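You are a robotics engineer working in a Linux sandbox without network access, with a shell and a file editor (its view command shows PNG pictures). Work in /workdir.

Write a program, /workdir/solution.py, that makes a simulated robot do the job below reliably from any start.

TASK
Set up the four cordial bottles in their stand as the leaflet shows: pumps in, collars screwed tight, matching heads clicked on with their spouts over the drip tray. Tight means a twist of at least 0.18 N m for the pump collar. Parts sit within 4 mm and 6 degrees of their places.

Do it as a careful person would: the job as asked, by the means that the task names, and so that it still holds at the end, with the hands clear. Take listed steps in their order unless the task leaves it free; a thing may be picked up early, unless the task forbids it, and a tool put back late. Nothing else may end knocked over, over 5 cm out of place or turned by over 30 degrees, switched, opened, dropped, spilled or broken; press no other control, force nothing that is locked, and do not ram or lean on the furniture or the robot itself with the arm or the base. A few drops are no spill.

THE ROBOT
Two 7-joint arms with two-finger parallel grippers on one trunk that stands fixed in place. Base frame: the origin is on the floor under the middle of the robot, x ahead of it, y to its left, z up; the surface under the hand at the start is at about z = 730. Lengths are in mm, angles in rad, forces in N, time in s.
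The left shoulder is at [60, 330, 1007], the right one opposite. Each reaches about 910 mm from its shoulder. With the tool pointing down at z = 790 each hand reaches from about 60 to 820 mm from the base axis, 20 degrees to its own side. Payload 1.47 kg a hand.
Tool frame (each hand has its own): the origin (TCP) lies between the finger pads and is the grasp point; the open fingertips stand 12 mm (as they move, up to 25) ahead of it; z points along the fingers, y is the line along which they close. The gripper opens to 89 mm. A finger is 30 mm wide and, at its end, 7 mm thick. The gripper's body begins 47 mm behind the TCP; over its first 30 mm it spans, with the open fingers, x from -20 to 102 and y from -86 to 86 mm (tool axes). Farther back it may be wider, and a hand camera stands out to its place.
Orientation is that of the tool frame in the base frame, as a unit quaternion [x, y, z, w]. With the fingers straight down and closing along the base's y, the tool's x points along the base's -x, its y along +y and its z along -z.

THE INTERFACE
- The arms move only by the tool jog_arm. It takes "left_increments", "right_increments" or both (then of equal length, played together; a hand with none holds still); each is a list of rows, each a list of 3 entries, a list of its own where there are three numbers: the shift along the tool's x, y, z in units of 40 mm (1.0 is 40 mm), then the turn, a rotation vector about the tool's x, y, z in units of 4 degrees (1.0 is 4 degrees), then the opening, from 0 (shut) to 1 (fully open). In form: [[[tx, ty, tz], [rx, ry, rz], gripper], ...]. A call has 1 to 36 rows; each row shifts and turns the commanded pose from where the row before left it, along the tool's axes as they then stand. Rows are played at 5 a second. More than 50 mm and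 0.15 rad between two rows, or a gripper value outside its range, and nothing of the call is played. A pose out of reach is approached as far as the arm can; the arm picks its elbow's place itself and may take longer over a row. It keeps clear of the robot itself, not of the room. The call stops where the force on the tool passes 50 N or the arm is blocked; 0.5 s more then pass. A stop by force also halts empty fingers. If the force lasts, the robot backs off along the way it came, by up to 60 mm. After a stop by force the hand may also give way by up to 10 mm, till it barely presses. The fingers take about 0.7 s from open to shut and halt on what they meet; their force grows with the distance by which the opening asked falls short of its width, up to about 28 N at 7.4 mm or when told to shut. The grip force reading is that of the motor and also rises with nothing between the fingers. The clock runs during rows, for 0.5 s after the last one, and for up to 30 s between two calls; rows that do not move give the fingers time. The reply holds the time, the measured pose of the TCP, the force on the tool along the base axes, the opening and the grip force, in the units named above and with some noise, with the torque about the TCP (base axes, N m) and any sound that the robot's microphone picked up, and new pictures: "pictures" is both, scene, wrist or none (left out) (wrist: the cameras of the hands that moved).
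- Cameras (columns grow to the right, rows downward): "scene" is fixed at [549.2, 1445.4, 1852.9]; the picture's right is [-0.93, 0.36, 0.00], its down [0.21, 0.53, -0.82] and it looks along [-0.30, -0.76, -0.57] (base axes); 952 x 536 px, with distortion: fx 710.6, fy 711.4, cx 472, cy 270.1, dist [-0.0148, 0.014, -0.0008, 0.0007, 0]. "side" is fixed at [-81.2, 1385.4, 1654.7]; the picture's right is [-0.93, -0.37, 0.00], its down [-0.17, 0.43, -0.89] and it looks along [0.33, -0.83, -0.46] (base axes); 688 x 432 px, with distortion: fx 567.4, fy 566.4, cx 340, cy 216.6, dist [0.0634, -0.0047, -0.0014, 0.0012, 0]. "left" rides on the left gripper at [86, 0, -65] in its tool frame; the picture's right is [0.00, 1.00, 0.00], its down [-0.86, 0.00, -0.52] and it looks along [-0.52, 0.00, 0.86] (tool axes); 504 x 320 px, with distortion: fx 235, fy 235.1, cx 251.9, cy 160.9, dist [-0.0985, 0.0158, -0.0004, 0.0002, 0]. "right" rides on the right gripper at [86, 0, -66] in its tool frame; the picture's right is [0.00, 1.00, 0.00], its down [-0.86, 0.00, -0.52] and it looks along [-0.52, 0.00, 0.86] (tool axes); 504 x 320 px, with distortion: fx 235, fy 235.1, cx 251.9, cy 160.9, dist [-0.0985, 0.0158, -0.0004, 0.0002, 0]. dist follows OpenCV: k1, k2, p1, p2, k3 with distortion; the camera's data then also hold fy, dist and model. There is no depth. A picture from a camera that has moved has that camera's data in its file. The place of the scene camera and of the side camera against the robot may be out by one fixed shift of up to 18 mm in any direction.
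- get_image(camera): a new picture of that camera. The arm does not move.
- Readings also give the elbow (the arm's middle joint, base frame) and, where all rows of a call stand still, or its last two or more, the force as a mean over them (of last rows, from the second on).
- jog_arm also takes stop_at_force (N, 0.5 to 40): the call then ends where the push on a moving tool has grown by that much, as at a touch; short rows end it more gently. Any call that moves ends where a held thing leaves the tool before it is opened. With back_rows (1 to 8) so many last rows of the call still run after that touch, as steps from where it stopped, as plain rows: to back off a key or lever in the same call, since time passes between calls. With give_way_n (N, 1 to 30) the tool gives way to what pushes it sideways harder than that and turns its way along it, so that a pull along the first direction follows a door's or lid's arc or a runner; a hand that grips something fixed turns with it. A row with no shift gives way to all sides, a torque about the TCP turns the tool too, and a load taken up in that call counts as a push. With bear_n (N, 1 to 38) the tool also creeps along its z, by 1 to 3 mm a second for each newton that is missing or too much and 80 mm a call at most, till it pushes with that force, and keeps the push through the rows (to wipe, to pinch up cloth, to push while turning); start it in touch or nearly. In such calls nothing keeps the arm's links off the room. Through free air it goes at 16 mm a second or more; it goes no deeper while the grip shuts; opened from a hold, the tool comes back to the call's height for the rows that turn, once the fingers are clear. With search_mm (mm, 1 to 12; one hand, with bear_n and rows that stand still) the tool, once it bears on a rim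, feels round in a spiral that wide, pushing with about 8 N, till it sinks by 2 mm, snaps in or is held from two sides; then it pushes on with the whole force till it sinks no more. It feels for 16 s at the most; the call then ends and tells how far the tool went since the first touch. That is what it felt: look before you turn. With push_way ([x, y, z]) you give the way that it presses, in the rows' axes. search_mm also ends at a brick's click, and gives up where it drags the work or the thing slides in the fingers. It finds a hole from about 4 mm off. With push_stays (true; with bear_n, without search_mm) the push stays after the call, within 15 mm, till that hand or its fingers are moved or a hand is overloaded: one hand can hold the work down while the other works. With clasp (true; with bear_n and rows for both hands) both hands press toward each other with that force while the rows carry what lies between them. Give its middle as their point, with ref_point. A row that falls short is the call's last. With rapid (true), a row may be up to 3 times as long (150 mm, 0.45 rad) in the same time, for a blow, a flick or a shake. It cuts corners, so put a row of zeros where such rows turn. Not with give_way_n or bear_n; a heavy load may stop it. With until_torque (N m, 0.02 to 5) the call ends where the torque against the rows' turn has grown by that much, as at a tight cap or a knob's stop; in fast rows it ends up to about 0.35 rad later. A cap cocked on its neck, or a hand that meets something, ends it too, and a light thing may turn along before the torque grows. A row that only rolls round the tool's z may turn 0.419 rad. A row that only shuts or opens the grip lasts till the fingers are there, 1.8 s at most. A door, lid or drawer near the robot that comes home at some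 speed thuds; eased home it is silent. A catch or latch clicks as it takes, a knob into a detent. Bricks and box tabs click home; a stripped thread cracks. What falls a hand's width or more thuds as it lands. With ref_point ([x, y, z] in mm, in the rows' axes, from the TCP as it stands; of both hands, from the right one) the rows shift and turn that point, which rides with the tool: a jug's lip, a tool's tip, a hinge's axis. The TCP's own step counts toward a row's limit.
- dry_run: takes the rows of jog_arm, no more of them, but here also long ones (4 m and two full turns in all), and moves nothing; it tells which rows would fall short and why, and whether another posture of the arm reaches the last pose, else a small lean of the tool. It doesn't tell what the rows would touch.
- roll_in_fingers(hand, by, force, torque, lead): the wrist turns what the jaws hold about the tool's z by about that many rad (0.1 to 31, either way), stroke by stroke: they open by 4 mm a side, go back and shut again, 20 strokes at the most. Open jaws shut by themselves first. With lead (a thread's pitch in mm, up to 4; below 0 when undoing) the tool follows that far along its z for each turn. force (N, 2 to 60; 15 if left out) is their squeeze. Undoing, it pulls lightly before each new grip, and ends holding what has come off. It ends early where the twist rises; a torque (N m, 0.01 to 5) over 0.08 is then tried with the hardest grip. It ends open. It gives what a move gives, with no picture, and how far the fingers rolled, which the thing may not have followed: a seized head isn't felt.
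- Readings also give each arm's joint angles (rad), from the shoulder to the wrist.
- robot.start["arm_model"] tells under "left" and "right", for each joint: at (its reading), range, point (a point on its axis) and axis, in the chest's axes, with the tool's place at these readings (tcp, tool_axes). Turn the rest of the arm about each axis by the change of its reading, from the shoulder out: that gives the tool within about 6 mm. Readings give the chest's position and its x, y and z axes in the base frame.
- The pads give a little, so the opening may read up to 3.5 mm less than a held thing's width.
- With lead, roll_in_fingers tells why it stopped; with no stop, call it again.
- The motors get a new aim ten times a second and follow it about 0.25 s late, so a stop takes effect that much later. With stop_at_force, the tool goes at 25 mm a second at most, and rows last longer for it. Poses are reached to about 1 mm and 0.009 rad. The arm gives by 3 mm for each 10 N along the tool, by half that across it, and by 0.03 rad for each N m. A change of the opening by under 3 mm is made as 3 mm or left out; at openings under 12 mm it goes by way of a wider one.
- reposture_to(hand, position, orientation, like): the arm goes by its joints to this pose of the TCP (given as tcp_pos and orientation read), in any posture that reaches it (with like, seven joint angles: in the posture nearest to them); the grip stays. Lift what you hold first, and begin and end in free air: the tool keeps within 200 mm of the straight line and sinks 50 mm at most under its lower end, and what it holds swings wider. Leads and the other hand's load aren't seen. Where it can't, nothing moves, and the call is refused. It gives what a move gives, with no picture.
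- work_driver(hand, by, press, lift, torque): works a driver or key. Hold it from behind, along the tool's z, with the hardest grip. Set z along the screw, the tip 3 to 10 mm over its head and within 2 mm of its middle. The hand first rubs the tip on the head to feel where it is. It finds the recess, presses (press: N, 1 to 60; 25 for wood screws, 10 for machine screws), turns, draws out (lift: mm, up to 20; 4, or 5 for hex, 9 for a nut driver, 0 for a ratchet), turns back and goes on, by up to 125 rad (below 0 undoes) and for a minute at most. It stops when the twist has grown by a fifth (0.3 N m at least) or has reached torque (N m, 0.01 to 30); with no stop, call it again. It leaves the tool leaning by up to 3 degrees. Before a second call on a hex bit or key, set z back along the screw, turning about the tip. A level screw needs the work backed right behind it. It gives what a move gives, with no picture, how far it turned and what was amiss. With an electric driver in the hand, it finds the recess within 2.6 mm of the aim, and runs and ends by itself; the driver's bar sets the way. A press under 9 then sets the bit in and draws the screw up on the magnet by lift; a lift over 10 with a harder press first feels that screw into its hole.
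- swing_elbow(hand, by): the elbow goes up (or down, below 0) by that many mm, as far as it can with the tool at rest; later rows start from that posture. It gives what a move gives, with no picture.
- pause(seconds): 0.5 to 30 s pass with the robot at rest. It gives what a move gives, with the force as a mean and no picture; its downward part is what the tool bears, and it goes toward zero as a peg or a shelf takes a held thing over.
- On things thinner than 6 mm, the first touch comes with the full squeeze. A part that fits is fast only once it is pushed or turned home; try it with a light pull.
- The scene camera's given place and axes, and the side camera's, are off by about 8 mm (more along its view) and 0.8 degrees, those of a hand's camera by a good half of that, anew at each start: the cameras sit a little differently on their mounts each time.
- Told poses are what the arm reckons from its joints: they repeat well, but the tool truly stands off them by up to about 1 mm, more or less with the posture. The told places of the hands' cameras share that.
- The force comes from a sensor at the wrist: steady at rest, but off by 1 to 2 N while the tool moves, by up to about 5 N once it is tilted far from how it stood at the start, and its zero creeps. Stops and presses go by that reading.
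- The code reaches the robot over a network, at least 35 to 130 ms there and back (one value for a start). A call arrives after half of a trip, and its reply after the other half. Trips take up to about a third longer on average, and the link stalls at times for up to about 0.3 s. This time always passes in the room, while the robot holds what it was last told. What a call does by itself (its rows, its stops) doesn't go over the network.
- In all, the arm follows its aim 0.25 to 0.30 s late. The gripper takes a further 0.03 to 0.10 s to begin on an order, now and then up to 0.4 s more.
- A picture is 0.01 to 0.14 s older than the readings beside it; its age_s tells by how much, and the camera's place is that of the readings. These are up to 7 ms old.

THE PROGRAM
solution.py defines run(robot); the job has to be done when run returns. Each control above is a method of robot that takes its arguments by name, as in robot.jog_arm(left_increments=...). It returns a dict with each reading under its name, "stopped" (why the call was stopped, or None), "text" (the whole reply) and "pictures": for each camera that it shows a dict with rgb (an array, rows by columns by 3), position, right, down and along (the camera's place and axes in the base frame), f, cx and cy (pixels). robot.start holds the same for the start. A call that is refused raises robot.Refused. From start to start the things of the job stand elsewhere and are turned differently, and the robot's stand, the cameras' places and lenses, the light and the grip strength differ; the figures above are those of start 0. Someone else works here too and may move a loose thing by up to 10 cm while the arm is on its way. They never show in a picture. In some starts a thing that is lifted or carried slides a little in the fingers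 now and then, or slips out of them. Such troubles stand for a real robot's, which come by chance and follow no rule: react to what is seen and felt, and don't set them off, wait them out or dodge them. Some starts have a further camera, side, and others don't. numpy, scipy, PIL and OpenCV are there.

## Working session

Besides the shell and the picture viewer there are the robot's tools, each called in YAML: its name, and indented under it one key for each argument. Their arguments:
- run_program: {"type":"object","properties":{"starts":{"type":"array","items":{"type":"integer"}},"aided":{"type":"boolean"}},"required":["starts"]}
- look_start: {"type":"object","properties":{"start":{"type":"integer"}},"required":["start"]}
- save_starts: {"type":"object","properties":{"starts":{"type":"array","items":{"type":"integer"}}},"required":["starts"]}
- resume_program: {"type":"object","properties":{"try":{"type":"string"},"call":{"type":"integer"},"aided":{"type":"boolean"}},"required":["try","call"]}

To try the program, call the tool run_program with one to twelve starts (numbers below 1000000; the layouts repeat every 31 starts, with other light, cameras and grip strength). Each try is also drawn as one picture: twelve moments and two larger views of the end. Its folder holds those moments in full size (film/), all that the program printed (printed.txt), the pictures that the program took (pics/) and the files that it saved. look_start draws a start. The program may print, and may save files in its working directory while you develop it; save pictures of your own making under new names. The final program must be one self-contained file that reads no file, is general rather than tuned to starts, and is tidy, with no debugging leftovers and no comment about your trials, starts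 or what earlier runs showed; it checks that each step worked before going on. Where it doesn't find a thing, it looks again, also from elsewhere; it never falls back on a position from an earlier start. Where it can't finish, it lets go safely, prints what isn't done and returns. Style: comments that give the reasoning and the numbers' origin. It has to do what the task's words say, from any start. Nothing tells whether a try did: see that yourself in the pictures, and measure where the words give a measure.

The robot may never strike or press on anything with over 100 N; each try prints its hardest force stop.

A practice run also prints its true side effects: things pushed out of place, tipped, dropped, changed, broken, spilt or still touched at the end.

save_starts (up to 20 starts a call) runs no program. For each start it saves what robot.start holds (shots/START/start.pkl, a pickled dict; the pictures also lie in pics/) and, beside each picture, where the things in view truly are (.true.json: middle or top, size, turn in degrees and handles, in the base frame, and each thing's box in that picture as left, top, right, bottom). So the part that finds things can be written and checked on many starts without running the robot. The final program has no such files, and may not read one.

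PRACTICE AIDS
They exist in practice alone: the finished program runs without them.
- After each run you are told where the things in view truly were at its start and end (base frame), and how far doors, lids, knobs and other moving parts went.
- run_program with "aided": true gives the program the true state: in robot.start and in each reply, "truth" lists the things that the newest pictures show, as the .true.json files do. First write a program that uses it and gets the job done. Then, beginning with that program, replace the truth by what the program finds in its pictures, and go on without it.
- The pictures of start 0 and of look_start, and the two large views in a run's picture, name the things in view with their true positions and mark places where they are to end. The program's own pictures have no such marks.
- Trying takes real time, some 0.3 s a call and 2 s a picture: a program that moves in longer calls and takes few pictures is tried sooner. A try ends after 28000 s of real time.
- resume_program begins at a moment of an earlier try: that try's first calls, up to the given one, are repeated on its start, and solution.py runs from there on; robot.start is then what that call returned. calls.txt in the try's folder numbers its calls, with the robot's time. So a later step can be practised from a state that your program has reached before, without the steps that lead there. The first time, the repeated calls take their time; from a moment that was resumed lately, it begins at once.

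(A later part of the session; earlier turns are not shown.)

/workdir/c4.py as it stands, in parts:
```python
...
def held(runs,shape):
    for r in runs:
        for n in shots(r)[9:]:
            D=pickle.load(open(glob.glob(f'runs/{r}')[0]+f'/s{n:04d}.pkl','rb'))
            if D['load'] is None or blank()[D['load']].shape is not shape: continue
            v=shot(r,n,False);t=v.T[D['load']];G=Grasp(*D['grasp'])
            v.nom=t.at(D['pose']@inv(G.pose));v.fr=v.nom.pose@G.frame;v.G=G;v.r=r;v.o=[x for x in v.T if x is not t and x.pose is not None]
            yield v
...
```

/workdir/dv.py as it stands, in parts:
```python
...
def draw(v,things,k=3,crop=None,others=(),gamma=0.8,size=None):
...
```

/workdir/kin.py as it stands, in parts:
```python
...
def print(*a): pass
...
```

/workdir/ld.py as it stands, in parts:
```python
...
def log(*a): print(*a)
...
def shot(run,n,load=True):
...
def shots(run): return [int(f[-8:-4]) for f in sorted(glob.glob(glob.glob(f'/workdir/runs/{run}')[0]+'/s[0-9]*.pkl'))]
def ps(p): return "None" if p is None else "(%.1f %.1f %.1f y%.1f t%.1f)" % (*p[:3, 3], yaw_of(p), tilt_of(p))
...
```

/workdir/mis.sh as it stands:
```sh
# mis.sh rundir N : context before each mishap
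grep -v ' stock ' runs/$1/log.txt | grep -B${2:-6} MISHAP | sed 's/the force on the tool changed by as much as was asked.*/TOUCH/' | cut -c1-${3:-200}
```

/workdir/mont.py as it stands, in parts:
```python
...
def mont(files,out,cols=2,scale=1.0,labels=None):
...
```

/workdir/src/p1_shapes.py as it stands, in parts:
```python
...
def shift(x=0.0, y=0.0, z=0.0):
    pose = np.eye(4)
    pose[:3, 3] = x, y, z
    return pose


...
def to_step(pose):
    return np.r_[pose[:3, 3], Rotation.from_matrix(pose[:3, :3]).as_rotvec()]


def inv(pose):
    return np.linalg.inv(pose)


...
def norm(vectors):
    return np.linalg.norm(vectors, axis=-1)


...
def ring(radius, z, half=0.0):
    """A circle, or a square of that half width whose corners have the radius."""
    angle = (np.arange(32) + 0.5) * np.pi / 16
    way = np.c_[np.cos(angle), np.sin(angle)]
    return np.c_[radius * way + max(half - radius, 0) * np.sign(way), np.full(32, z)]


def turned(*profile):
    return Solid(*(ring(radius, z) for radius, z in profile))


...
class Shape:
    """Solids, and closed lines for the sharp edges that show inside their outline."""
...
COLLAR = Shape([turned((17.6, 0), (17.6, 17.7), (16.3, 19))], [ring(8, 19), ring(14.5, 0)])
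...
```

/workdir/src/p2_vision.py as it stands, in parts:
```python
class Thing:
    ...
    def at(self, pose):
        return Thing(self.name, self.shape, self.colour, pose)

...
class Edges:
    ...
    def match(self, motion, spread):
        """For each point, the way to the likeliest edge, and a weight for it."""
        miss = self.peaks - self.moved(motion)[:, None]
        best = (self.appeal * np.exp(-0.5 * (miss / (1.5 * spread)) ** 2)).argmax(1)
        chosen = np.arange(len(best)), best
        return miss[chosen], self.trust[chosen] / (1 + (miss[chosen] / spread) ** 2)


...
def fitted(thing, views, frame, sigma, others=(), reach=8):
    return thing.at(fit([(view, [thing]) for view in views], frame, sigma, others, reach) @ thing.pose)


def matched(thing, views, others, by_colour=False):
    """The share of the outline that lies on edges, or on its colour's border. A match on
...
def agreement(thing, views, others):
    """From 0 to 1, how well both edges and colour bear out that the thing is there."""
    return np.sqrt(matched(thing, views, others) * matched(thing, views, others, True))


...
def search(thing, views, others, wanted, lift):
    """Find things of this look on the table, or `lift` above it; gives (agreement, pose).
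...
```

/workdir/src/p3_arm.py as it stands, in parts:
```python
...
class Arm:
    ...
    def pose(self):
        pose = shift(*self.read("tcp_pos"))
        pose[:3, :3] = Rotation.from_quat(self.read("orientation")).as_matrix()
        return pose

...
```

View /workdir/v/a.png

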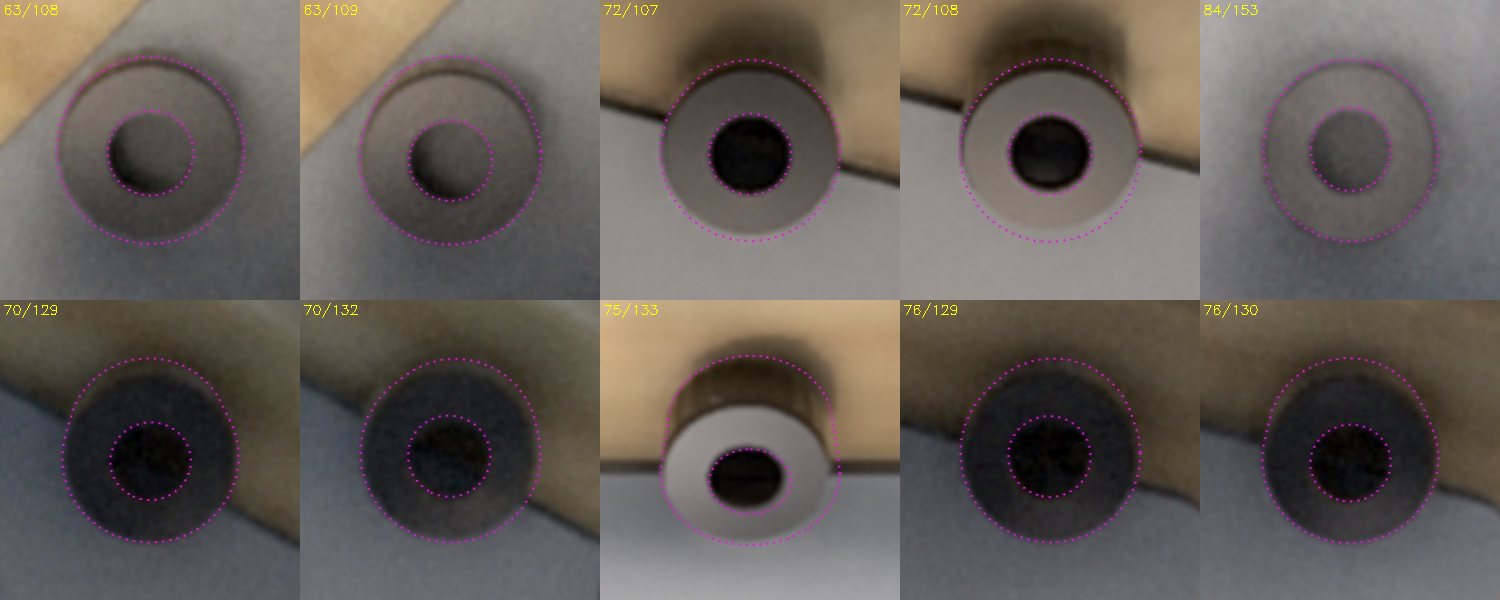

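```bash
cd /workdir
cat > t10.py <<'E'
from ld import *
import re
def cases(name='collar'):
    for d in sorted(glob.glob('/workdir/runs/01[2-9]_*')+glob.glob('/workdir/runs/0[2-9]*_*')):
        if not os.path.exists(d+'/log.txt') or not glob.glob(d+'/s0*.pkl'): continue
        run=d.split('/')[-1];seen=[]
        for l in open(d+'/log.txt'):
            m=re.match(r'\[(\d+) \d+s\]\s+refit#\d+ %s \(([-\d.]+) ([-\d.]+) ([-\d.]+)'%name,l)
            if m and float(m[4])<800:
                yield run,int(m[1]),np.array([float(m[i]) for i in (2,3,4)])
if __name__=='__main__':
    C=[]
    for run,n,p in cases():
        try: v=shot(run,n)
        except Exception as e: continue
        t=min([t for t in v.T if t.shape is COLLAR and t.pose is not None],key=lambda t:norm(t.pose[:3,3]-p))
        tr=min([x for x in v.D['truth'] if x['name']=='pump collar'],key=lambda x:norm(x['centre']-t.middle))
        print(run,n,ps(t.pose),(t.middle-tr['centre']).round(1),tr['tilt'],'dist %.0f'%norm(v.eye-t.middle))
E
python3 t10.py | awk 'NR%1==0' | cut -c1-120 | wc -l; python3 t10.py | grep -v "t0.0" | cut -c1-120
```

```text
79
013_start2 294 (590.5 -320.1 735.9 y0.3 t19.7) [-0.2 -0.3 -0.1] 18 dist 197
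013_start2 296 (591.0 -319.6 735.4 y-0.2 t17.9) [ 0.   0.5 -0.6] 18 dist 160
016_start70 282 (334.5 -309.5 734.3 y-0.2 t14.3) [ 0.1  0.3 -0.5] 14 dist 181
016_start70 314 (335.1 -309.1 734.8 y-0.3 t16.0) [ 0.5  0.5 -0. ] 14 dist 180
016_start70 346 (334.7 -309.2 734.6 y-0.3 t15.2) [ 0.2  0.6 -0.2] 14 dist 181
016_start70 378 (334.6 -309.1 734.8 y-0.3 t15.9) [ 0.1  0.5 -0. ] 14 dist 180
016_start72 294 (584.6 -423.6 734.9 y-0.2 t16.1) [ 0.5 -0.2  0. ] 15 dist 186
016_start72 298 (583.9 -421.8 737.3 y1.0 t24.4) [0.3 0.3 1.9] 15 dist 180
016_start72 331 (584.6 -423.2 735.1 y-0.3 t16.9) [0.4 0.  0.2] 15 dist 186
016_start72 335 (583.9 -421.6 737.3 y0.9 t24.5) [0.3 0.5 1.9] 15 dist 181
016_start72 368 (584.5 -423.5 734.9 y0.0 t16.3) [ 0.4 -0.2  0. ] 15 dist 186
016_start72 372 (584.0 -422.0 737.2 y1.1 t24.2) [0.5 0.1 1.9] 15 dist 180
016_start72 405 (584.6 -423.4 734.8 y-0.2 t15.9) [ 0.4  0.  -0. ] 15 dist 186
016_start72 409 (583.8 -422.0 737.1 y1.0 t23.8) [0.3 0.2 1.8] 15 dist 180
016_start76 281 (334.3 -185.8 734.4 y0.1 t14.4) [-0.1  0.4  0.6] 14 dist 179
016_start76 313 (334.0 -185.3 734.5 y0.1 t14.7) [-0.5  0.8  0.7] 14 dist 179
016_start76 315 (333.1 -187.3 734.0 y0.1 t13.2) [-1.  -1.1  0.3] 14 dist 148
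016_start84 284 (435.3 -324.0 733.8 y-0.3 t12.6) [ 0.2 -0.4 -0.9] 15 dist 179
016_start84 286 (435.8 -324.2 734.8 y-0.4 t16.0) [ 0.2 -0.2 -0. ] 15 dist 146
```

```bash
cd /workdir && cat t5.py t3.py c4.py | head -80
```

```text
from ld import *
rng=np.random.default_rng(0);R=collections.defaultdict(list)
def meas(t,v,o):
    out=[]
    for bc,sp in((False,.8),(True,1.3)):
        e=Edges(t,v,o,2,bc)
        if not len(e.points): return None
        w=e.match(np.eye(4),sp)[1];out+=[w.sum()/(len(w)+20),max(w.sum()-norm((w-w.mean())@e.normals),0)/(len(w)+20)]
    return out+[np.sqrt(out[0]*out[2]),np.sqrt(out[1]*out[3])]
for r in sys.argv[1:]:
    for n in shots(r)[9:]:
        v=shot(r,n,False);L=v.D['load']
        if v.D['pose'][2,3]>1045 and L is None: continue
        for i,t in enumerate(v.T):
            if i<3 or t.pose is None: continue
            top=apply(t.pose,np.array([(0,0,t.shape.high[2]-15)]))[0]
            if norm(top-v.eye)<230 and norm(v.project(top)-CANVAS/2)<90:
                o=[x for x in v.T if x is not t and x.pose is not None]
                kind=t.name.split()[-1]+(' held' if L==i else ' loose' if t.pose[2,3]<745 else ' seated')
                if L is not None and L!=i: continue
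                m=meas(fitted(t,[v],shift(*t.middle),(2,2,0,0,0,.03),o,4),v,o)
                if m: R[kind].append(m)
                if 'loose' in kind:
                    for k in range(3):
                        a=rng.uniform(0,7);d=rng.uniform(20,50);g=t.at(shift(d*np.cos(a),d*np.sin(a))@t.pose);h=settle(g,[v],o,8,.1)
                        m=meas(h,v,o)
                        if m and norm(h.middle-g.middle)<8: R[kind+' NEG'].append(m)
print('edge, edge-1s, col, col-1s, gm, gm-1s')
for k in sorted(R):
    a=np.array(R[k]);print('%-18s'%k,len(a),'max' if 'NEG' in k else 'min',(a.max(0) if 'NEG' in k else a.min(0)).round(2),'med',np.median(a,0).round(2))
# offline survey test
from ld import *
import types
M=pickle.load(open('mounts.pkl','rb'))
def fake_scene(cls=Job,s=0):
    st=pickle.load(open(f'shots/{s%31}/start.pkl','rb'));return cls(types.SimpleNamespace(start=st,Refused=ValueError))
if __name__=='__main__':
  for s in map(int,sys.argv[1:]):
    t0=time.time();vs,T=survey(s);J=fake_scene(s=s)
    for a,c in zip(J.arms,'LR'): a.mount=M[s,c]
    J.park=lambda a:0;J.tour=lambda a:[v for v in vs if v.name[0]==a.side[0].upper()]
    J.survey();row=''
    for t in J.things:
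        tr=[x for x in T if x.shape is t.shape and x.colour==t.colour]
        if t.pose is None: row+=' MISSING '+t.name;continue
        row+=' %s%d'%(t.name.split()[-1][0],100*agreement(t,vs,J.known(t)))
        if tr:
            x=min(tr,key=lambda x:norm(t.middle-x.middle));e=t.middle-x.middle
            if x.tilt or tilt_of(t.pose)>1: row+='/t%d:%d'%(tilt_of(t.pose),x.tilt)
            if norm(e)>2.2 and not x.tilt: row+='!%s'%e.round(0)
    print(s,'%.0fs'%(time.time()-t0),row,flush=True);pickle.dump([t.pose for t in J.things],open(f'v/known{s}.pkl','wb'))
from ld import *
# residual of model edges, in mm, binned by model height, for held parts at nominal pose
def held(runs,shape):
    for r in runs:
        for n in shots(r)[9:]:
            D=pickle.load(open(glob.glob(f'runs/{r}')[0]+f'/s{n:04d}.pkl','rb'))
            if D['load'] is None or blank()[D['load']].shape is not shape: continue
            v=shot(r,n,False);t=v.T[D['load']];G=Grasp(*D['grasp'])
            v.nom=t.at(D['pose']@inv(G.pose));v.fr=v.nom.pose@G.frame;v.G=G;v.r=r;v.o=[x for x in v.T if x is not t and x.pose is not None]
            yield v
def pump(p):
    rt,z0,z1,rb,rf,zf,rh,zh,ch,rs,zs,cs=p
    return Shape([turned((rt,0),(rt,84)),turned((rt,z0),(rb,z1),(rb,123)),turned((rf,122),(rf,zf)),turned((rh,123),(rh,zh-ch),(rh-ch,zh)),turned((rs,140),(rs,zs-cs),(rs-cs,zs))],[ring(rs-cs,zs),ring(rh-ch/2,zh-ch/2+.2),ring(rh,zf+.1)])
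if __name__=='__main__':
    V=list(held(['013_start19','013_start2','013_start9'],PUMP))[::2]
    p=np.array([3,80,88,7.6,13.1,124.2,7.5,142.2,1.1,3.8,162,.8])
    def score(p):
        sh=pump(p);s=0;c=0
        for v in V:
            e=Edges(Thing('',sh,'white',v.cur),v,(),2);m,w=e.match(np.eye(4),.8);s+=w.sum();c+=len(w)
        return s/c
    for v in V: v.cur=v.nom.pose
    for it in range(3):
        sh=pump(p)
        for v in V: v.cur=fitted(Thing('',sh,'white',v.nom.pose),[v],v.fr,(.3,.2,.1,0,.002,0),(),4).pose
        for i in range(len(p)):
            ds=np.array([-1,-.5,-.25,0,.25,.5,1])*(2 if i in(1,2) else .8)/(1+it)
            sc=[score(p+d*np.eye(len(p))[i]) if p[i]+d>0.05 else 0 for d in ds];p[i]+=ds[np.argmax(sc)]
        print(p.round(2),score(p),flush=True)
```

```bash
cd /workdir && cat > t11.py <<'E'
from t10 import *
import c4
rng=np.random.default_rng(0)
def col(r,extra=()): return Shape([turned((17.6, 0), (17.6, 17.7), (16.3, 19))], [ring(8, 19), ring(14.5, 0)]+[ring(*x) for x in r])
SH={'old':COLLAR,'r16.3':col([(16.3,19)]),'r16.7':col([(16.7,18.65)]),'r16':col([(16,19)])}
V=[];seen=set()
for run,n,p in cases():
    v=shot(run,n);t=min([t for t in v.T if t.shape is COLLAR and t.pose is not None],key=lambda t:norm(t.pose[:3,3]-p))
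    key=(run,v.T.index(t),round(norm(v.eye-t.middle)/10))
    if key in seen: continue
    seen.add(key)
    v.t=t;v.tr=min([x for x in v.D['truth'] if x['name']=='pump collar'],key=lambda x:norm(x['centre']-t.middle));v.o=[x for x in v.T if x is not t and x.pose is not None];V.append(v);v.r=run
print(len(V))
for name,sh in SH.items():
  for colr in ('black','edge'):
    E=[];S=[];N=[];rng=np.random.default_rng(0)
    for v in V:
        t=Thing('c',sh,colr,shift(*rng.normal(0,1.5,2))@v.t.pose)
        g=fitted(t,[v],shift(*t.middle),(15,15,0,0,0,0),v.o,8);E.append(norm((g.middle-v.tr['centre'])[:2]));S.append(matched(g,[v],v.o))
        for k in range(4):
            a=rng.uniform(0,7);d=rng.uniform(40,70);g=t.at(shift(d*np.cos(a),d*np.sin(a))@t.pose)
            if min(norm(g.middle-x.middle) for x in v.o)<35: continue
            h=fitted(g,[v],shift(*t.middle),(15,15,0,0,0,0),v.o,8)
            if norm(h.middle-g.middle)<8: N.append(matched(h,[v],v.o))
    print(name,colr,'err',np.percentile(E,[50,90,100]).round(1),'score',np.percentile(S,[0,10,50]).round(2),'neg',np.percentile(N,[50,95,100]).round(2))
H=list(c4.held([d.split('/')[-1] for d in glob.glob('runs/01[3-6]_*')],COLLAR))[::3];print(len(H))
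for name,sh in SH.items():
  for colr in ('black','edge'):
    E=[];S=[]
    for v in H:
        t=Thing('c',sh,colr,v.nom.pose);g=fitted(t,[v],v.fr,(1, 0.2, 0, 0, 0, 0),v.o,8);E.append(to_step(inv(v.fr)@g.pose@v.G.frame)[0]);S.append(matched(g,[v],v.o))
    print('held',name,colr,'x',np.percentile(E,[0,10,50,90,100]).round(1),'score',np.percentile(S,[0,10,50]).round(2))
E
python3 t11.py
```

```text
62
old black err [0.5 1.  3.7] score [0.2  0.38 0.53] neg [0.04 0.09 0.14]
old edge err [0.6 1.  3.5] score [0.2  0.38 0.53] neg [0.04 0.09 0.17]
r16.3 black err [0.5 1.  3.4] score [0.22 0.35 0.46] neg [0.04 0.1  0.17]
r16.3 edge err [0.5 1.  3.3] score [0.23 0.35 0.46] neg [0.05 0.12 0.18]
r16.7 black err [0.6 0.9 3.4] score [0.24 0.37 0.51] neg [0.04 0.11 0.16]
r16.7 edge err [0.5 0.9 5.1] score [0.24 0.37 0.51] neg [0.05 0.13 0.18]
r16 black err [0.5 1.  3.4] score [0.21 0.31 0.43] neg [0.04 0.1  0.17]
r16 edge err [0.5 1.  3.2] score [0.22 0.31 0.43] neg [0.05 0.12 0.18]
26
held old black x [-0.8 -0.5  0.   0.5  0.7] score [0.4  0.42 0.55]
held old edge x [-0.8 -0.5  0.   0.5  0.7] score [0.4  0.42 0.55]
held r16.3 black x [-0.8 -0.4  0.1  0.6  0.8] score [0.33 0.37 0.46]
held r16.3 edge x [-0.8 -0.4  0.1  0.6  0.8] score [0.33 0.38 0.46]
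held r16.7 black x [-0.7 -0.4  0.1  0.8  1. ] score [0.38 0.41 0.51]
held r16.7 edge x [-0.7 -0.4  0.1  0.8  1. ] score [0.38 0.41 0.51]
held r16 black x [-0.9 -0.4  0.   0.6  0.8] score [0.31 0.36 0.43]
held r16 edge x [-0.9 -0.4  0.   0.6  0.8] score [0.3  0.36 0.43]
```

```bash
cd /workdir && for d in runs/01[3-6]_*; do echo -n "$d: "; grep ' stock collar' $d/log.txt | head -4 | sed -E 's/.* t([0-9.]+)\) agr ([0-9.]+) ERR (\[[^]]*\]) tilt ([0-9]+)/\2 \3 t\1:\4;/' | tr -s ' ' | tr '\n' ' '; echo; done; python3 - <<'E'
import sys;sys.argv=['x']
from ld import *
ims=[]
for r in ['016_start84','016_start63','016_start75']:
    N=shots(r);v9=shot(r,N[9]);vs=[shot(r,n) for n in N[:9]]
    cs=[t for t in v9.T if t.shape is COLLAR]
    t=max(cs,key=lambda t:t.pose[0,3]);o=[x for x in v9.T if x is not t]
    for v in vs:
        ims.append(draw(v,[t],crop=t,others=o,size=160))
mont(ims,'v/a.png',9,1)
E
```

```text
runs/013_start19: 0.58 [-0.3 0. 0.5] t0.0:0; 0.56 [-0.2 0.2 0.5] t0.0:0; 0.56 [-0.1 -0. 0.5] t0.0:0; 0.54 [-0.3 0.1 0.5] t0.0:0; 
runs/013_start2: 0.50 [-0.5 -0.3 -0. ] t20.1:18; 0.47 [-0.2 -0.1 0.5] t0.0:0; 0.44 [-0. -0.1 0.5] t0.0:0; 0.42 [ 0.3 -0.3 0.5] t0.0:0; 
runs/013_start5: 0.53 [-1.5 0.8 0.5] t180.0:0; 0.53 [-0.1 0.3 0.5] t0.0:0; 0.53 [ 0. -0.5 0.5] t0.0:0; 0.52 [-0.1 -0.4 0.5] t0.0:0; 
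runs/013_start9: 0.59 [-0.1 0.7 0.5] t0.0:0; 0.59 [ 0. -0. -0.2] t15.3:17; 0.58 [-0.5 0.4 -0. ] t16.1:17; 0.46 [0. 0.5 0.5] t0.0:0; 
runs/014_start2: 
runs/015_start2: 
runs/016_start63: 0.49 [-0.3 -0. 0.5] t0.0:0; 0.48 [-0.2 -0.1 0.5] t0.0:0; 0.49 [-0.4 -0.1 -0.8] t9.3:11; 0.43 [-0.1 0.3 0.6] t14.5:13; 
runs/016_start69: 0.49 [-0.8 -0.4 0.5] t0.0:0; 0.50 [-0.8 -0.4 0.5] t0.0:0; 0.47 [-0.2 0.1 0.5] t0.0:0; 0.43 [-0.3 -0.4 0.5] t0.0:0; 
runs/016_start70: 0.50 [ 0.1 0.3 -0.5] t14.3:14; 0.46 [-0.1 0.6 0.5] t0.0:0; 0.41 [-0.1 0.3 0.5] t0.0:0; 0.41 [-0.1 0.4 0.5] t0.0:0; 
runs/016_start72: 0.63 [0.4 0.4 0.5] t0.0:0; 0.61 [0.5 0.2 0.5] t0.0:0; 0.58 [ 0.5 -0.2 -0.1] t15.6:15; 0.59 [ 0.5 0.5 -0.5] t10.4:11; 
runs/016_start75: 0.55 [-0. -0.7 0.5] t0.0:0; 0.50 [ 0.4 -0.3 0.5] t0.0:0; 0.47 [ 0.3 -0.3 0.5] t0.0:0; 0.38 [ 0.2 -0.1 2.5] t0.0:11; 
runs/016_start76: 0.52 [-0.1 0.4 0.6] t14.4:14; 0.46 [0.5 0.3 0.5] t0.0:0; 0.45 [0.5 0.4 0.5] t0.0:0; 0.44 [ 0.3 -0. 0.5] t0.0:0; 
runs/016_start79: 0.63 [-0.3 -0.3 0.5] t0.0:0; 0.62 [-0.3 -0.8 0.5] t0.0:0; 0.62 [-0.3 -1. 0.5] t0.0:0; 0.61 [-0.1 -0.9 0.5] t0.0:0; 
runs/016_start84: 0.53 [ 0.2 -0.4 -0.9] t12.6:15; 0.51 [ 0.4 -0.2 0.5] t0.0:0; 0.51 [ 0.3 -0.4 0.5] t0.0:0; 0.50 [ 0.3 -0.4 0.5] t0.0:0; grep: runs/014_start2/log.txt: No such file or directory
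```

View /workdir/v/a.png

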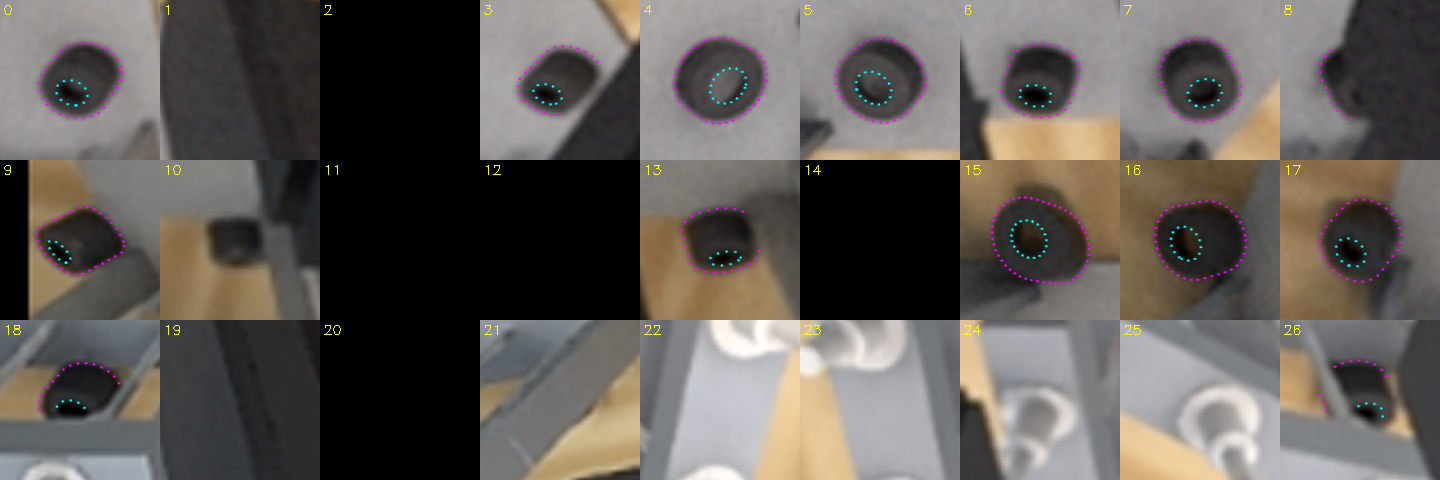

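```bash
cd /workdir && cat > t12.py <<'E'
from ld import *
for r in sys.argv[1:]:
    N=shots(r);v9=shot(r,N[9]);vs=[shot(r,n) for n in N[:9]]
    T=[t for t in v9.T if t.pose is not None];cs=[t for t in T if t.shape is COLLAR]
    def both(t,o): return agreement(t,vs,o),agreement(Thing('',COLLAR,'edge',t.pose),vs,o)
    P=np.array([both(t,[x for x in T if x is not t]) for t in cs])
    F=search(cs[0].at(None),vs,T,4,0)
    Nn=np.array([both(cs[0].at(p),T) for s,p in F if min(norm(cs[0].at(p).middle-c.middle) for c in cs)>22])
    print(r,'true min',P.min(0).round(2),'false max',Nn.max(0).round(2),flush=True)
E
(python3 t12.py 016_start63 016_start69 016_start70 016_start72 013_start2 013_start5 & python3 t12.py 016_start75 016_start76 016_start79 016_start84 013_start9 013_start19; wait)
```

```text
016_start63 true min [0.43 0.55] false max [0.13 0.18]
016_start75 true min [0.38 0.43] false max [0.22 0.26]
016_start69 true min [0.43 0.63] false max [0.17 0.2 ]
016_start76 true min [0.44 0.66] false max [0.23 0.34]
016_start70 true min [0.41 0.6 ] false max [0.19 0.25]
016_start79 true min [0.61 0.76] false max [0.21 0.28]
016_start72 true min [0.58 0.69] false max [0.18 0.25]
016_start84 true min [0.5  0.69] false max [0.18 0.25]
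013_start9 true min [0.46 0.7 ] false max [0.16 0.18]
013_start2 true min [0.42 0.63] false max [0.18 0.21]
013_start19 true min [0.53 0.72] false max [0.25 0.31]
013_start5 true min [0.42 0.52] false max [0.14 0.2 ]
```

```bash
cd /workdir && grep -n "INSTALL teal head" runs/016_start79/log.txt; awk '/INSTALL teal head/{f=1} f' runs/016_start79/log.txt | cut -c1-210 | sed 's/the force on the tool changed by as much as was asked.*/TOUCH/' | head -70
```

```text
669:[385 907s] INSTALL teal head -> teal cpu 111
[385 907s] INSTALL teal head -> teal cpu 111
[386 909s]      . r repo  (463.0 4.5 996.8 y-111.8 t0.6) w 53.2 F [-0.2  0.4  0.2] T [-0.06 -0.02  0.  ] 
[387 913s]      . r repo  (400.3 -419.9 1070.4 y15.0 t12.0) w 53.2 F [0.3 0.2 0.8] T [-0.02  0.02  0.  ] 
[387 913s] TAKE teal head left cost 3.6 grasp 3.0 foot 0 tool (570.6 -162.9 773.4 y174.5 t15.0) way [0. 0. 1.]
[388 914s]      . l jog_  (400.5 419.6 1089.6 y-15.1 t10.0) w 41.2 F [-0.9 -0.6 -0.1] T [ 0.1  -0.15 -0.04] 
[389 918s]      . l repo  (571.1 -162.3 968.0 y174.5 t15.0) w 41.2 F [ 1.   0.3 -0.9] T [-0.03  0.09 -0.03] 
[390 919s]      . l repo  (570.9 -162.3 838.7 y174.5 t15.1) w 41.2 F [ 0.9  0.1 -0.9] T [-0.03  0.09 -0.01] 
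[391 920s]      . l jog_  (570.8 -162.3 838.4 y174.5 t15.1) w 41.2 F [ 1.   0.2 -0.7] T [-0.04  0.11 -0.03] 
[391 920s]   refit#179 teal head (572.9 -163.2 736.0 y-95.0 t0.0) d [-0.  -0.2  0. ] agr [0.45] ERR [ 0.5 -1.2  0.5] tilt 0
[392 922s]      . l jog_ {'stop_at_force': 6} (570.2 -163.2 801.0 y174.6 t15.0) w 41.2 F [ 0.9  0.1 -0.7] T [ 0.    0.09 -0.02] 
[393 923s]      . l jog_  (569.9 -163.5 801.9 y174.5 t15.1) w 41.2 F [ 1.   0.1 -0.9] T [-0.01  0.09 -0.03] 
[393 923s]   refit#180 teal head (572.8 -163.1 736.0 y-95.0 t0.0) d [-0.2  0.1  0. ] agr [0.46] ERR [ 0.3 -1.1  0.5] tilt 0
[394 925s]      . l jog_ {'stop_at_force': 6} (570.9 -163.2 773.0 y175.2 t14.7) w 41.2 F [ 0.8  0.  -0.7] T [ 0.    0.09 -0.01] 
[395 926s]      . l jog_  (570.8 -163.1 772.8 y175.2 t14.6) w 25.6 F [ 0.8  0.4 -0.7] T [-0.04  0.08 -0.02] 
[396 927s]      . l jog_  (570.7 -162.8 837.4 y175.2 t14.6) w 25.6 F [ 1.1  0.2 -0.7] T [-0.03  0.12 -0.03] 
[397 928s]      . l jog_  (570.5 -162.7 837.8 y175.2 t14.6) w 25.6 F [ 1.   0.3 -1. ] T [-0.04  0.1  -0.04] 
[397 928s]   hold#181 teal head change [-0.0 -0.1 0.0 | -0.0 0.0 -0.7] vs nominal [0.3 -0.1 0.6 | -0.0 0.4 -0.7] agr 0.51 ERR [ 0.1 -0.7 -0.5] tilt 0
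[397 928s] PLACE left cost 0.3 grasp 3.0 foot 0 tool (709.8 111.5 952.2 y105.5 t14.5) way [0. 0. 1.]
[398 930s]      . l repo  (570.5 -161.9 967.5 y175.1 t14.6) w 25.6 F [ 0.8 -0.1 -0.8] T [ 0.02  0.07 -0.01] 
[399 933s]      . l repo  (695.9 161.0 1030.6 y105.6 t14.6) w 25.6 F [ 0.5  0.4 -0.2] T [-0.05  0.06 -0.03] 
[400 934s]      . l repo  (696.0 161.0 970.4 y105.6 t14.5) w 25.6 F [ 0.2  0.5 -0.8] T [-0.09  0.01 -0.03] 
[401 935s]      . l jog_  (696.3 161.3 970.7 y105.6 t14.5) w 25.6 F [ 0.3  0.4 -0.3] T [-0.06  0.02 -0.03] 
[401 935s]   hold#182 teal head change [0.1 0.1 0.0 | 0.0 0.0 -0.0] vs nominal [0.4 -0.0 0.6 | -0.0 0.4 -0.7] agr 0.56 ERR [ 1.  -0.7  0.4] tilt 0
[401 935s]   refit#183 stand (605.2 96.0 728.1 y-166.0 t0.2) d [ 2.  -1.2 -0. ] agr [0.45 0.24 0.01 0.35 0.25 0.33 0.18 0.   0.2  0.14 0.27 0.08 0.06] ERR [ 1.3 -0.1 -1.9] tilt 0
[401 935s]   refit#184 teal bottle (711.6 102.3 743.9 y-165.0 t0.0) d [ 0.9 -1.1  0. ] agr [0.24] ERR [-1.3  7.3 -2.1] tilt 0
[401 935s]   refit#185 pump (708.4 106.7 763.9 y-162.0 t0.0) d [-0.4  0.4 -0. ] agr [0.23] ERR [-5.6 11.7 -2.1] tilt 0
[401 935s]   refit#186 collar (709.9 104.1 871.9 y152.5 t0.0) d [ 0.3 -0.2 -0. ] agr [0.08] ERR [-3.1  9.1 -1.6] tilt 0
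[402 936s]      . l repo  (708.6 107.6 987.4 y104.4 t14.3) w 25.6 F [ 0.4  0.6 -0.5] T [-0.08  0.04 -0.05] 
[403 937s]      . l jog_  (708.9 107.3 978.0 y105.0 t14.9) w 25.6 F [ 0.6  0.6 -0.1] T [-0.1   0.07 -0.07] 
[404 938s]      . l jog_  (708.8 107.4 977.8 y105.0 t14.7) w 25.6 F [ 0.7  0.6 -0.4] T [-0.1   0.08 -0.06] 
[404 938s]   hold#187 teal head change [0.0 0.0 0.0 | -0.0 0.0 0.0] vs nominal [0.4 -0.0 0.6 | -0.0 0.4 -0.6] agr 0.56 ERR [ 0.6 -0.7  0.5] tilt 0
[404 938s]   refit#188 stand (605.3 96.0 728.1 y-166.0 t0.2) d [0. 0. 0.] agr [0.49 0.32 0.22 0.4  0.39 0.46 0.37 0.06 0.24 0.36 0.46 0.19 0.2 ] ERR [ 1.3 -0.  -1.9] tilt 0
[404 938s]   refit#189 teal bottle (713.8 93.5 743.9 y-165.4 t0.0) d [ 0.7 -2.8  0. ] agr [0.47] ERR [ 0.9 -1.5 -2.1] tilt 0
[404 938s]   refit#190 pump (709.1 102.3 763.9 y-164.1 t0.0) d [-1.   1.4 -0. ] agr [0.32] ERR [-4.9  7.3 -2.1] tilt 0
[404 938s]   refit#191 collar (713.5 94.6 871.9 y150.4 t0.0) d [ 2.3 -3.9  0. ] agr [0.53] ERR [ 0.5 -0.4 -1.6] tilt 0
[405 939s]      . l jog_ {'stop_at_force': 6} (710.8 100.2 966.7 y104.4 t14.3) w 25.6 F [ 0.5  0.7 -0.2] T [-0.1   0.06 -0.04] 
[406 941s]      . l jog_ {'stop_at_force': 6} (711.3 100.1 965.5 y104.4 t14.3) w 25.6 F [0.8 0.6 0.2] T [-0.1   0.08 -0.05] stopped in row 2 (left hand): TOUCH
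[406 941s]   down: left 13.3 lateral [ 0.4 -0.1] F [ 0.3 -0.1  0.4]
[407 941s]      . l jog_  (710.9 100.2 965.5 y104.4 t14.6) w 25.6 F [1.1 0.1 2.7] T [-0.11  0.06 -0.05] 
[408 942s]      . l jog_  (711.1 100.1 965.4 y104.4 t14.6) w 25.6 F [0.7 0.5 3.4] T [-0.12  0.07 -0.05] 
[409 943s]      . l jog_  (710.9 100.3 965.4 y104.4 t14.7) w 25.6 F [0.9 0.1 4.8] T [-0.12  0.06 -0.05] 
[410 944s]      . l jog_  (711.0 100.3 965.4 y104.4 t14.7) w 25.6 F [0.5 0.2 6.7] T [-0.13  0.06 -0.04] 
[411 944s]      . l jog_  (711.2 99.9 965.4 y104.3 t14.8) w 25.6 F [-0.4  1.   9.4] T [-0.12  0.09 -0.06] 
[412 945s]      . l jog_  (711.0 99.9 965.4 y104.3 t14.8) w 25.6 F [0.2 1.1 9.9] T [-0.13  0.08 -0.05] 
[413 946s]      . l jog_  (711.2 100.0 965.4 y104.3 t14.8) w 25.6 F [-0.6  0.7 11.1] T [-0.11  0.09 -0.05] 
[414 947s]      . l jog_  (711.4 100.1 965.3 y104.4 t15.1) w 25.6 F [-1.4  0.6 13.2] T [-0.12  0.09 -0.06] 
[415 948s]      . l jog_  (711.1 100.1 965.3 y104.4 t15.2) w 25.6 F [-0.1  1.2 14.3] T [-0.19  0.1  -0.06] 
[416 948s]      . l jog_  (711.1 100.1 965.3 y104.4 t15.3) w 25.6 F [-0.3  1.1 16.4] T [-0.15  0.09 -0.06] 
[417 949s]      . l jog_  (711.1 100.0 965.3 y104.4 t15.4) w 25.6 F [-0.9  1.5 17.5] T [-0.17  0.12 -0.06] 
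[418 950s]      . l jog_  (711.3 99.9 965.3 y104.3 t15.5) w 25.6 F [-1.4  1.8 19. ] T [-0.19  0.15 -0.07] 
[419 951s]      . l jog_  (711.0 100.2 965.2 y104.3 t15.6) w 25.6 F [-0.7  1.4 20.1] T [-0.2   0.11 -0.06] 
[420 952s]      . l jog_  (711.1 100.4 964.5 y104.3 t15.6) w 25.6 F [-1.   2.  20.9] T [-0.21  0.08 -0.06] 
[421 952s]      . l jog_  (711.2 100.5 964.4 y104.3 t15.5) w 25.6 F [-2.3  2.8 22.3] T [-0.14  0.11 -0.07] 
[422 953s]      . l jog_  (711.1 100.5 964.3 y104.4 t15.4) w 25.6 F [-0.5  2.2 17.9] T [-0.13  0.06 -0.06] 
[423 954s]      . l jog_  (711.1 100.7 964.3 y104.4 t15.3) w 25.6 F [ 0.8  0.8 12.4] T [-0.14 -0.01 -0.05] 
[424 955s]      . l jog_  (710.3 100.8 964.7 y104.5 t15.0) w 25.6 F [1.8 0.8 7.5] T [-0.13  0.   -0.03] 
[425 956s]      . l jog_  (710.7 100.5 964.8 y104.5 t14.7) w 25.6 F [1.3 1.1 4.5] T [-0.09  0.02 -0.03] 
[426 956s]      . l jog_  (711.0 100.6 964.6 y104.5 t14.6) w 25.6 F [0.8 0.5 2.3] T [-0.07  0.06 -0.03] 
[427 957s]      . l jog_  (711.0 100.6 964.6 y104.5 t14.6) w 25.6 F [0.9 0.5 2.4] T [-0.06  0.07 -0.03] 
[427 957s]   hold#192 teal head change [0.5 0.0 0.7 | -0.0 6.3 0.1] vs nominal [0.9 -0.0 1.3 | 0.0 6.7 -0.5] agr 0.60 ERR [ 0.2 -0.9 -0.5] tilt 4
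[428 958s]      . l jog_  (710.3 100.1 985.1 y104.6 t14.5) w 25.6 F [ 0.6  0.6 -0.3] T [-0.08  0.07 -0.03] 
[429 959s]      . l jog_  (711.8 98.0 977.1 y104.5 t8.1) w 25.6 F [ 0.1  0.2 -0.2] T [-0.03  0.01 -0.02] 
[430 960s]      . l jog_  (711.9 98.1 977.1 y104.5 t8.2) w 25.6 F [ 0.2  0.2 -0.4] T [-0.03  0.01 -0.01] 
[430 960s]   hold#193 teal head change [0.0 0.0 0.0 | 0.0 -0.0 -0.0] vs nominal [1.0 -0.0 1.3 | 0.0 6.7 -0.6] agr 0.56 ERR [ 0.4 -0.6 -0.5] tilt 2
[430 960s]   refit#194 stand (605.0 95.1 728.1 y-165.9 t0.2) d [-0.3 -0.9 -0. ] agr [0.49 0.42 0.22 0.33 0.29 0.34 0.51 0.   0.18 0.33 0.39 0.51 0.29] ERR [ 1.1 -0.9 -1.9] tilt 0
[430 960s]   refit#195 teal bottle (713.4 93.1 743.9 y-165.0 t0.0) d [-0.2  0.1  0. ] agr [0.46] ERR [ 0.4 -0.8 -2.1] tilt 0
[430 960s]   refit#196 pump (710.8 102.1 763.9 y-164.3 t0.0) d [ 1.9  0.3 -0. ] agr [0.27] ERR [-3.2  8.2 -2.1] tilt 0
[430 960s]   refit#197 collar (713.1 94.3 871.9 y150.2 t0.0) d [-0.2  0.2  0. ] agr [0.53] ERR [ 0.1  0.3 -1.6] tilt 0
[431 962s]      . l jog_ {'stop_at_force': 6} (711.9 98.3 967.0 y105.0 t8.2) w 25.6 F [ 0.2  0.4 -0.5] T [-0.06  0.02 -0.02] 
[432 963s]      . l jog_ {'stop_at_force': 6} (712.4 98.1 965.4 y105.0 t8.4) w 25.6 F [ 0.   0.1 -0.1] T [-0.01 -0.01 -0.01] stopped in row 2 (left hand): TOUCH
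```

```bash
cd /workdir && grep -E "refit#[0-9]+ stand|TIGHTEN|INSTALL|roll|SLIDE|refit#[0-9]+ teal bottle" runs/016_start79/log.txt | cut -c1-230 | sed -E 's/agr \[[^]]*\]//' | awk '/INSTALL collar/{f=1} f' | head -60
```

```text
[247 442s] INSTALL collar -> teal cpu 72
[261 478s]   refit#87 stand (601.2 90.3 728.1 y-154.2 t0.2) d [ 3.3  0.2 -0. ]  ERR [ 1.3 -0.7 -1.9] tilt 0
[261 478s]   refit#88 teal bottle (707.1 112.1 743.9 y-154.8 t0.0) d [1.2 0.4 0. ]  ERR [ 1.1  0.1 -2.1] tilt 0
[264 481s]   refit#91 stand (601.1 90.4 728.1 y-154.1 t0.2) d [-0.1  0.1  0. ]  ERR [ 1.2 -0.6 -1.9] tilt 0
[264 481s]   refit#92 teal bottle (707.3 111.9 743.9 y-155.0 t0.0) d [ 0.3 -0.2  0. ]  ERR [ 1.3 -0.1 -2.1] tilt 0
[269 488s] TIGHTEN teal
[272 491s]   refit#95 stand (600.5 90.2 728.1 y-154.1 t0.2) d [-0.7 -0.2  0. ]  ERR [ 0.5 -0.8 -1.9] tilt 0
[272 491s]   refit#96 teal bottle (707.2 112.0 743.9 y-154.4 t0.0) d [ 0.8 -0.2  0. ]  ERR [ 0.2 -1.  -2.1] tilt 0
[274 493s]   refit#99 stand (600.5 90.4 728.1 y-154.1 t0.2) d [-0.   0.2  0. ]  ERR [ 0.5 -0.6 -1.9] tilt 0
[274 493s]   refit#100 teal bottle (707.1 112.1 743.9 y-154.4 t0.0) d [-0.1 -0.1 -0. ]  ERR [ 0.1 -0.9 -2.1] tilt 0
[277 554s]      . l roll {'by': 15.566370614359172} (706.9 111.9 901.9 y138.9 t0.5) w 52.0 F [-0.2  0.  -0.1] T [ 0.01 -0.03 -0.01] fingers rolled: 12.444 | strokes: 7 | stopped: the twist at the wrist rose to the torque asked for
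[280 557s]   refit#103 stand (600.8 91.5 728.1 y-155.2 t0.2) d [0.3 1.1 0. ]  ERR [ 2.8 -8.5 -1.9] tilt 0
[280 557s]   refit#104 teal bottle (707.0 112.0 743.9 y-157.2 t0.0) d [-0.6 -0.5 -0. ]  ERR [-0.   0.  -2.1] tilt 0
[280 557s] INSTALL collar -> green cpu 85
[295 593s]   refit#111 stand (596.9 100.2 728.1 y-159.4 t0.2) d [-3.9  8.7  0. ]  ERR [-1.1  0.2 -1.9] tilt 0
[298 596s]   refit#115 stand (597.6 100.5 728.1 y-159.4 t0.2) d [ 0.7  0.3 -0. ]  ERR [-0.4  0.5 -1.9] tilt 0
[303 604s] TIGHTEN green
[307 613s]   refit#119 stand (599.1 99.6 728.1 y-159.3 t0.2) d [ 1.5 -0.9 -0. ]  ERR [ 1.2 -0.5 -1.9] tilt 0
[309 616s]   refit#123 stand (599.2 99.5 728.1 y-159.3 t0.2) d [ 0.1 -0.1 -0. ]  ERR [ 1.2 -0.5 -1.9] tilt 0
[312 677s]      . l roll {'by': 15.566370614359172} (640.4 86.6 901.0 y-173.7 t0.6) w 53.2 F [-0.2 -0.2 -0.2] T [ 0.03 -0.04 -0.01] fingers rolled: 12.881 | strokes: 7 | stopped: the twist at the wrist rose to the torque asked for
[315 680s]   refit#127 stand (600.0 102.7 728.1 y-161.6 t0.2) d [0.8 3.2 0. ]  ERR [ 1.  -0.4 -1.9] tilt 0
[315 680s] INSTALL collar -> red cpu 96
[330 714s]   refit#135 stand (599.0 103.5 728.1 y-161.9 t0.2) d [-1.   0.8  0. ]  ERR [ 0.   0.4 -1.9] tilt 0
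[333 718s]   refit#139 stand (599.0 103.0 728.1 y-161.8 t0.2) d [ 0.1 -0.4 -0. ]  ERR [ 0.1 -0.  -1.9] tilt 0
[338 725s] TIGHTEN red
[341 729s]   refit#143 stand (598.0 102.9 728.1 y-161.7 t0.2) d [-1.  -0.1  0. ]  ERR [-0.9 -0.1 -1.9] tilt 0
[343 731s]   refit#147 stand (597.8 102.9 728.1 y-161.7 t0.2) d [-0.2 -0.   0. ]  ERR [-1.1 -0.1 -1.9] tilt 0
[346 793s]      . r roll {'by': 15.566370614359172} (575.0 65.0 901.0 y-172.8 t0.9) w 54.0 F [-0.2  0.4  0.4] T [-0.07 -0.03  0.  ] fingers rolled: 12.566 | strokes: 7 | stopped: the twist at the wrist rose to the torque asked for
[349 796s]   refit#151 stand (598.3 102.8 728.1 y-161.7 t0.2) d [ 0.4 -0.2 -0. ]  ERR [-0.7 -0.3 -1.9] tilt 0
[349 796s] INSTALL collar -> yellow cpu 104
[364 823s]   refit#159 stand (598.1 103.0 728.1 y-161.6 t0.2) d [-0.2  0.2  0. ]  ERR [-0.9 -0.1 -1.9] tilt 0
[368 828s]   refit#163 stand (598.1 103.1 728.1 y-161.7 t0.2) d [0.  0.1 0. ]  ERR [-0.8  0.1 -1.9] tilt 0
[373 835s] TIGHTEN yellow
[377 840s]   refit#167 stand (597.3 102.1 728.1 y-162.2 t0.2) d [-0.8 -1.  -0. ]  ERR [-1.6 -0.9 -1.9] tilt 0
[379 842s]   refit#171 stand (597.7 102.0 728.1 y-162.1 t0.2) d [ 0.4 -0.1 -0. ]  ERR [-1.2 -1.  -1.9] tilt 0
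[382 904s]      . r roll {'by': 15.566370614359172} (509.3 42.7 900.6 y-111.8 t0.6) w 53.2 F [-0.3  0.4  0.6] T [-0.06 -0.05  0.  ] fingers rolled: 12.706 | strokes: 7 | stopped: the twist at the wrist rose to the torque asked for
[385 907s]   refit#175 stand (603.2 97.2 728.1 y-165.2 t0.2) d [ 5.5 -4.8 -0. ]  ERR [-0.7  1.1 -1.9] tilt 0
[385 907s] INSTALL teal head -> teal cpu 111
[401 935s]   refit#183 stand (605.2 96.0 728.1 y-166.0 t0.2) d [ 2.  -1.2 -0. ]  ERR [ 1.3 -0.1 -1.9] tilt 0
[401 935s]   refit#184 teal bottle (711.6 102.3 743.9 y-165.0 t0.0) d [ 0.9 -1.1  0. ]  ERR [-1.3  7.3 -2.1] tilt 0
[404 938s]   refit#188 stand (605.3 96.0 728.1 y-166.0 t0.2) d [0. 0. 0.]  ERR [ 1.3 -0.  -1.9] tilt 0
[404 938s]   refit#189 teal bottle (713.8 93.5 743.9 y-165.4 t0.0) d [ 0.7 -2.8  0. ]  ERR [ 0.9 -1.5 -2.1] tilt 0
[430 960s]   refit#194 stand (605.0 95.1 728.1 y-165.9 t0.2) d [-0.3 -0.9 -0. ]  ERR [ 1.1 -0.9 -1.9] tilt 0
[430 960s]   refit#195 teal bottle (713.4 93.1 743.9 y-165.0 t0.0) d [-0.2  0.1  0. ]  ERR [ 0.4 -0.8 -2.1] tilt 0
[455 982s]   refit#200 stand (605.2 95.3 728.1 y-165.8 t0.2) d [ 0.2  0.1 -0. ]  ERR [ 1.3 -0.8 -1.9] tilt 0
[455 982s]   refit#201 teal bottle (713.6 93.5 743.9 y-164.3 t0.0) d [-0.1  0.1  0. ]  ERR [ 0.6 -1.5 -2.1] tilt 0
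[492 1014s] INSTALL green head -> green cpu 115
[506 1039s]   refit#209 stand (605.1 94.2 728.1 y-166.5 t0.2) d [-0.1 -1.1 -0. ]  ERR [ 0.1  0.1 -1.9] tilt 0
[509 1042s]   refit#214 stand (604.4 94.1 728.1 y-166.5 t0.2) d [-0.7 -0.1  0. ]  ERR [-0.5  0.1 -1.9] tilt 0
[536 1065s] INSTALL red head -> red cpu 118
[550 1091s]   refit#223 stand (605.0 94.2 728.1 y-166.6 t0.2) d [ 0.6  0.  -0. ]  ERR [ 0.1  0.1 -1.9] tilt 0
[553 1094s]   refit#228 stand (605.0 93.3 728.1 y-166.5 t0.2) d [ 0.  -0.9 -0. ]  ERR [ 0.1 -0.8 -1.9] tilt 0
[573 1112s] INSTALL yellow head -> yellow cpu 120
[587 1136s]   refit#237 stand (603.7 94.2 728.1 y-166.5 t0.2) d [-1.4  1.   0. ]  ERR [-1.3  0.2 -1.9] tilt 0
[590 1139s]   refit#242 stand (603.6 94.2 728.1 y-166.5 t0.2) d [-0.1 -0.1  0. ]  ERR [-1.4  0.1 -1.9] tilt 0
```

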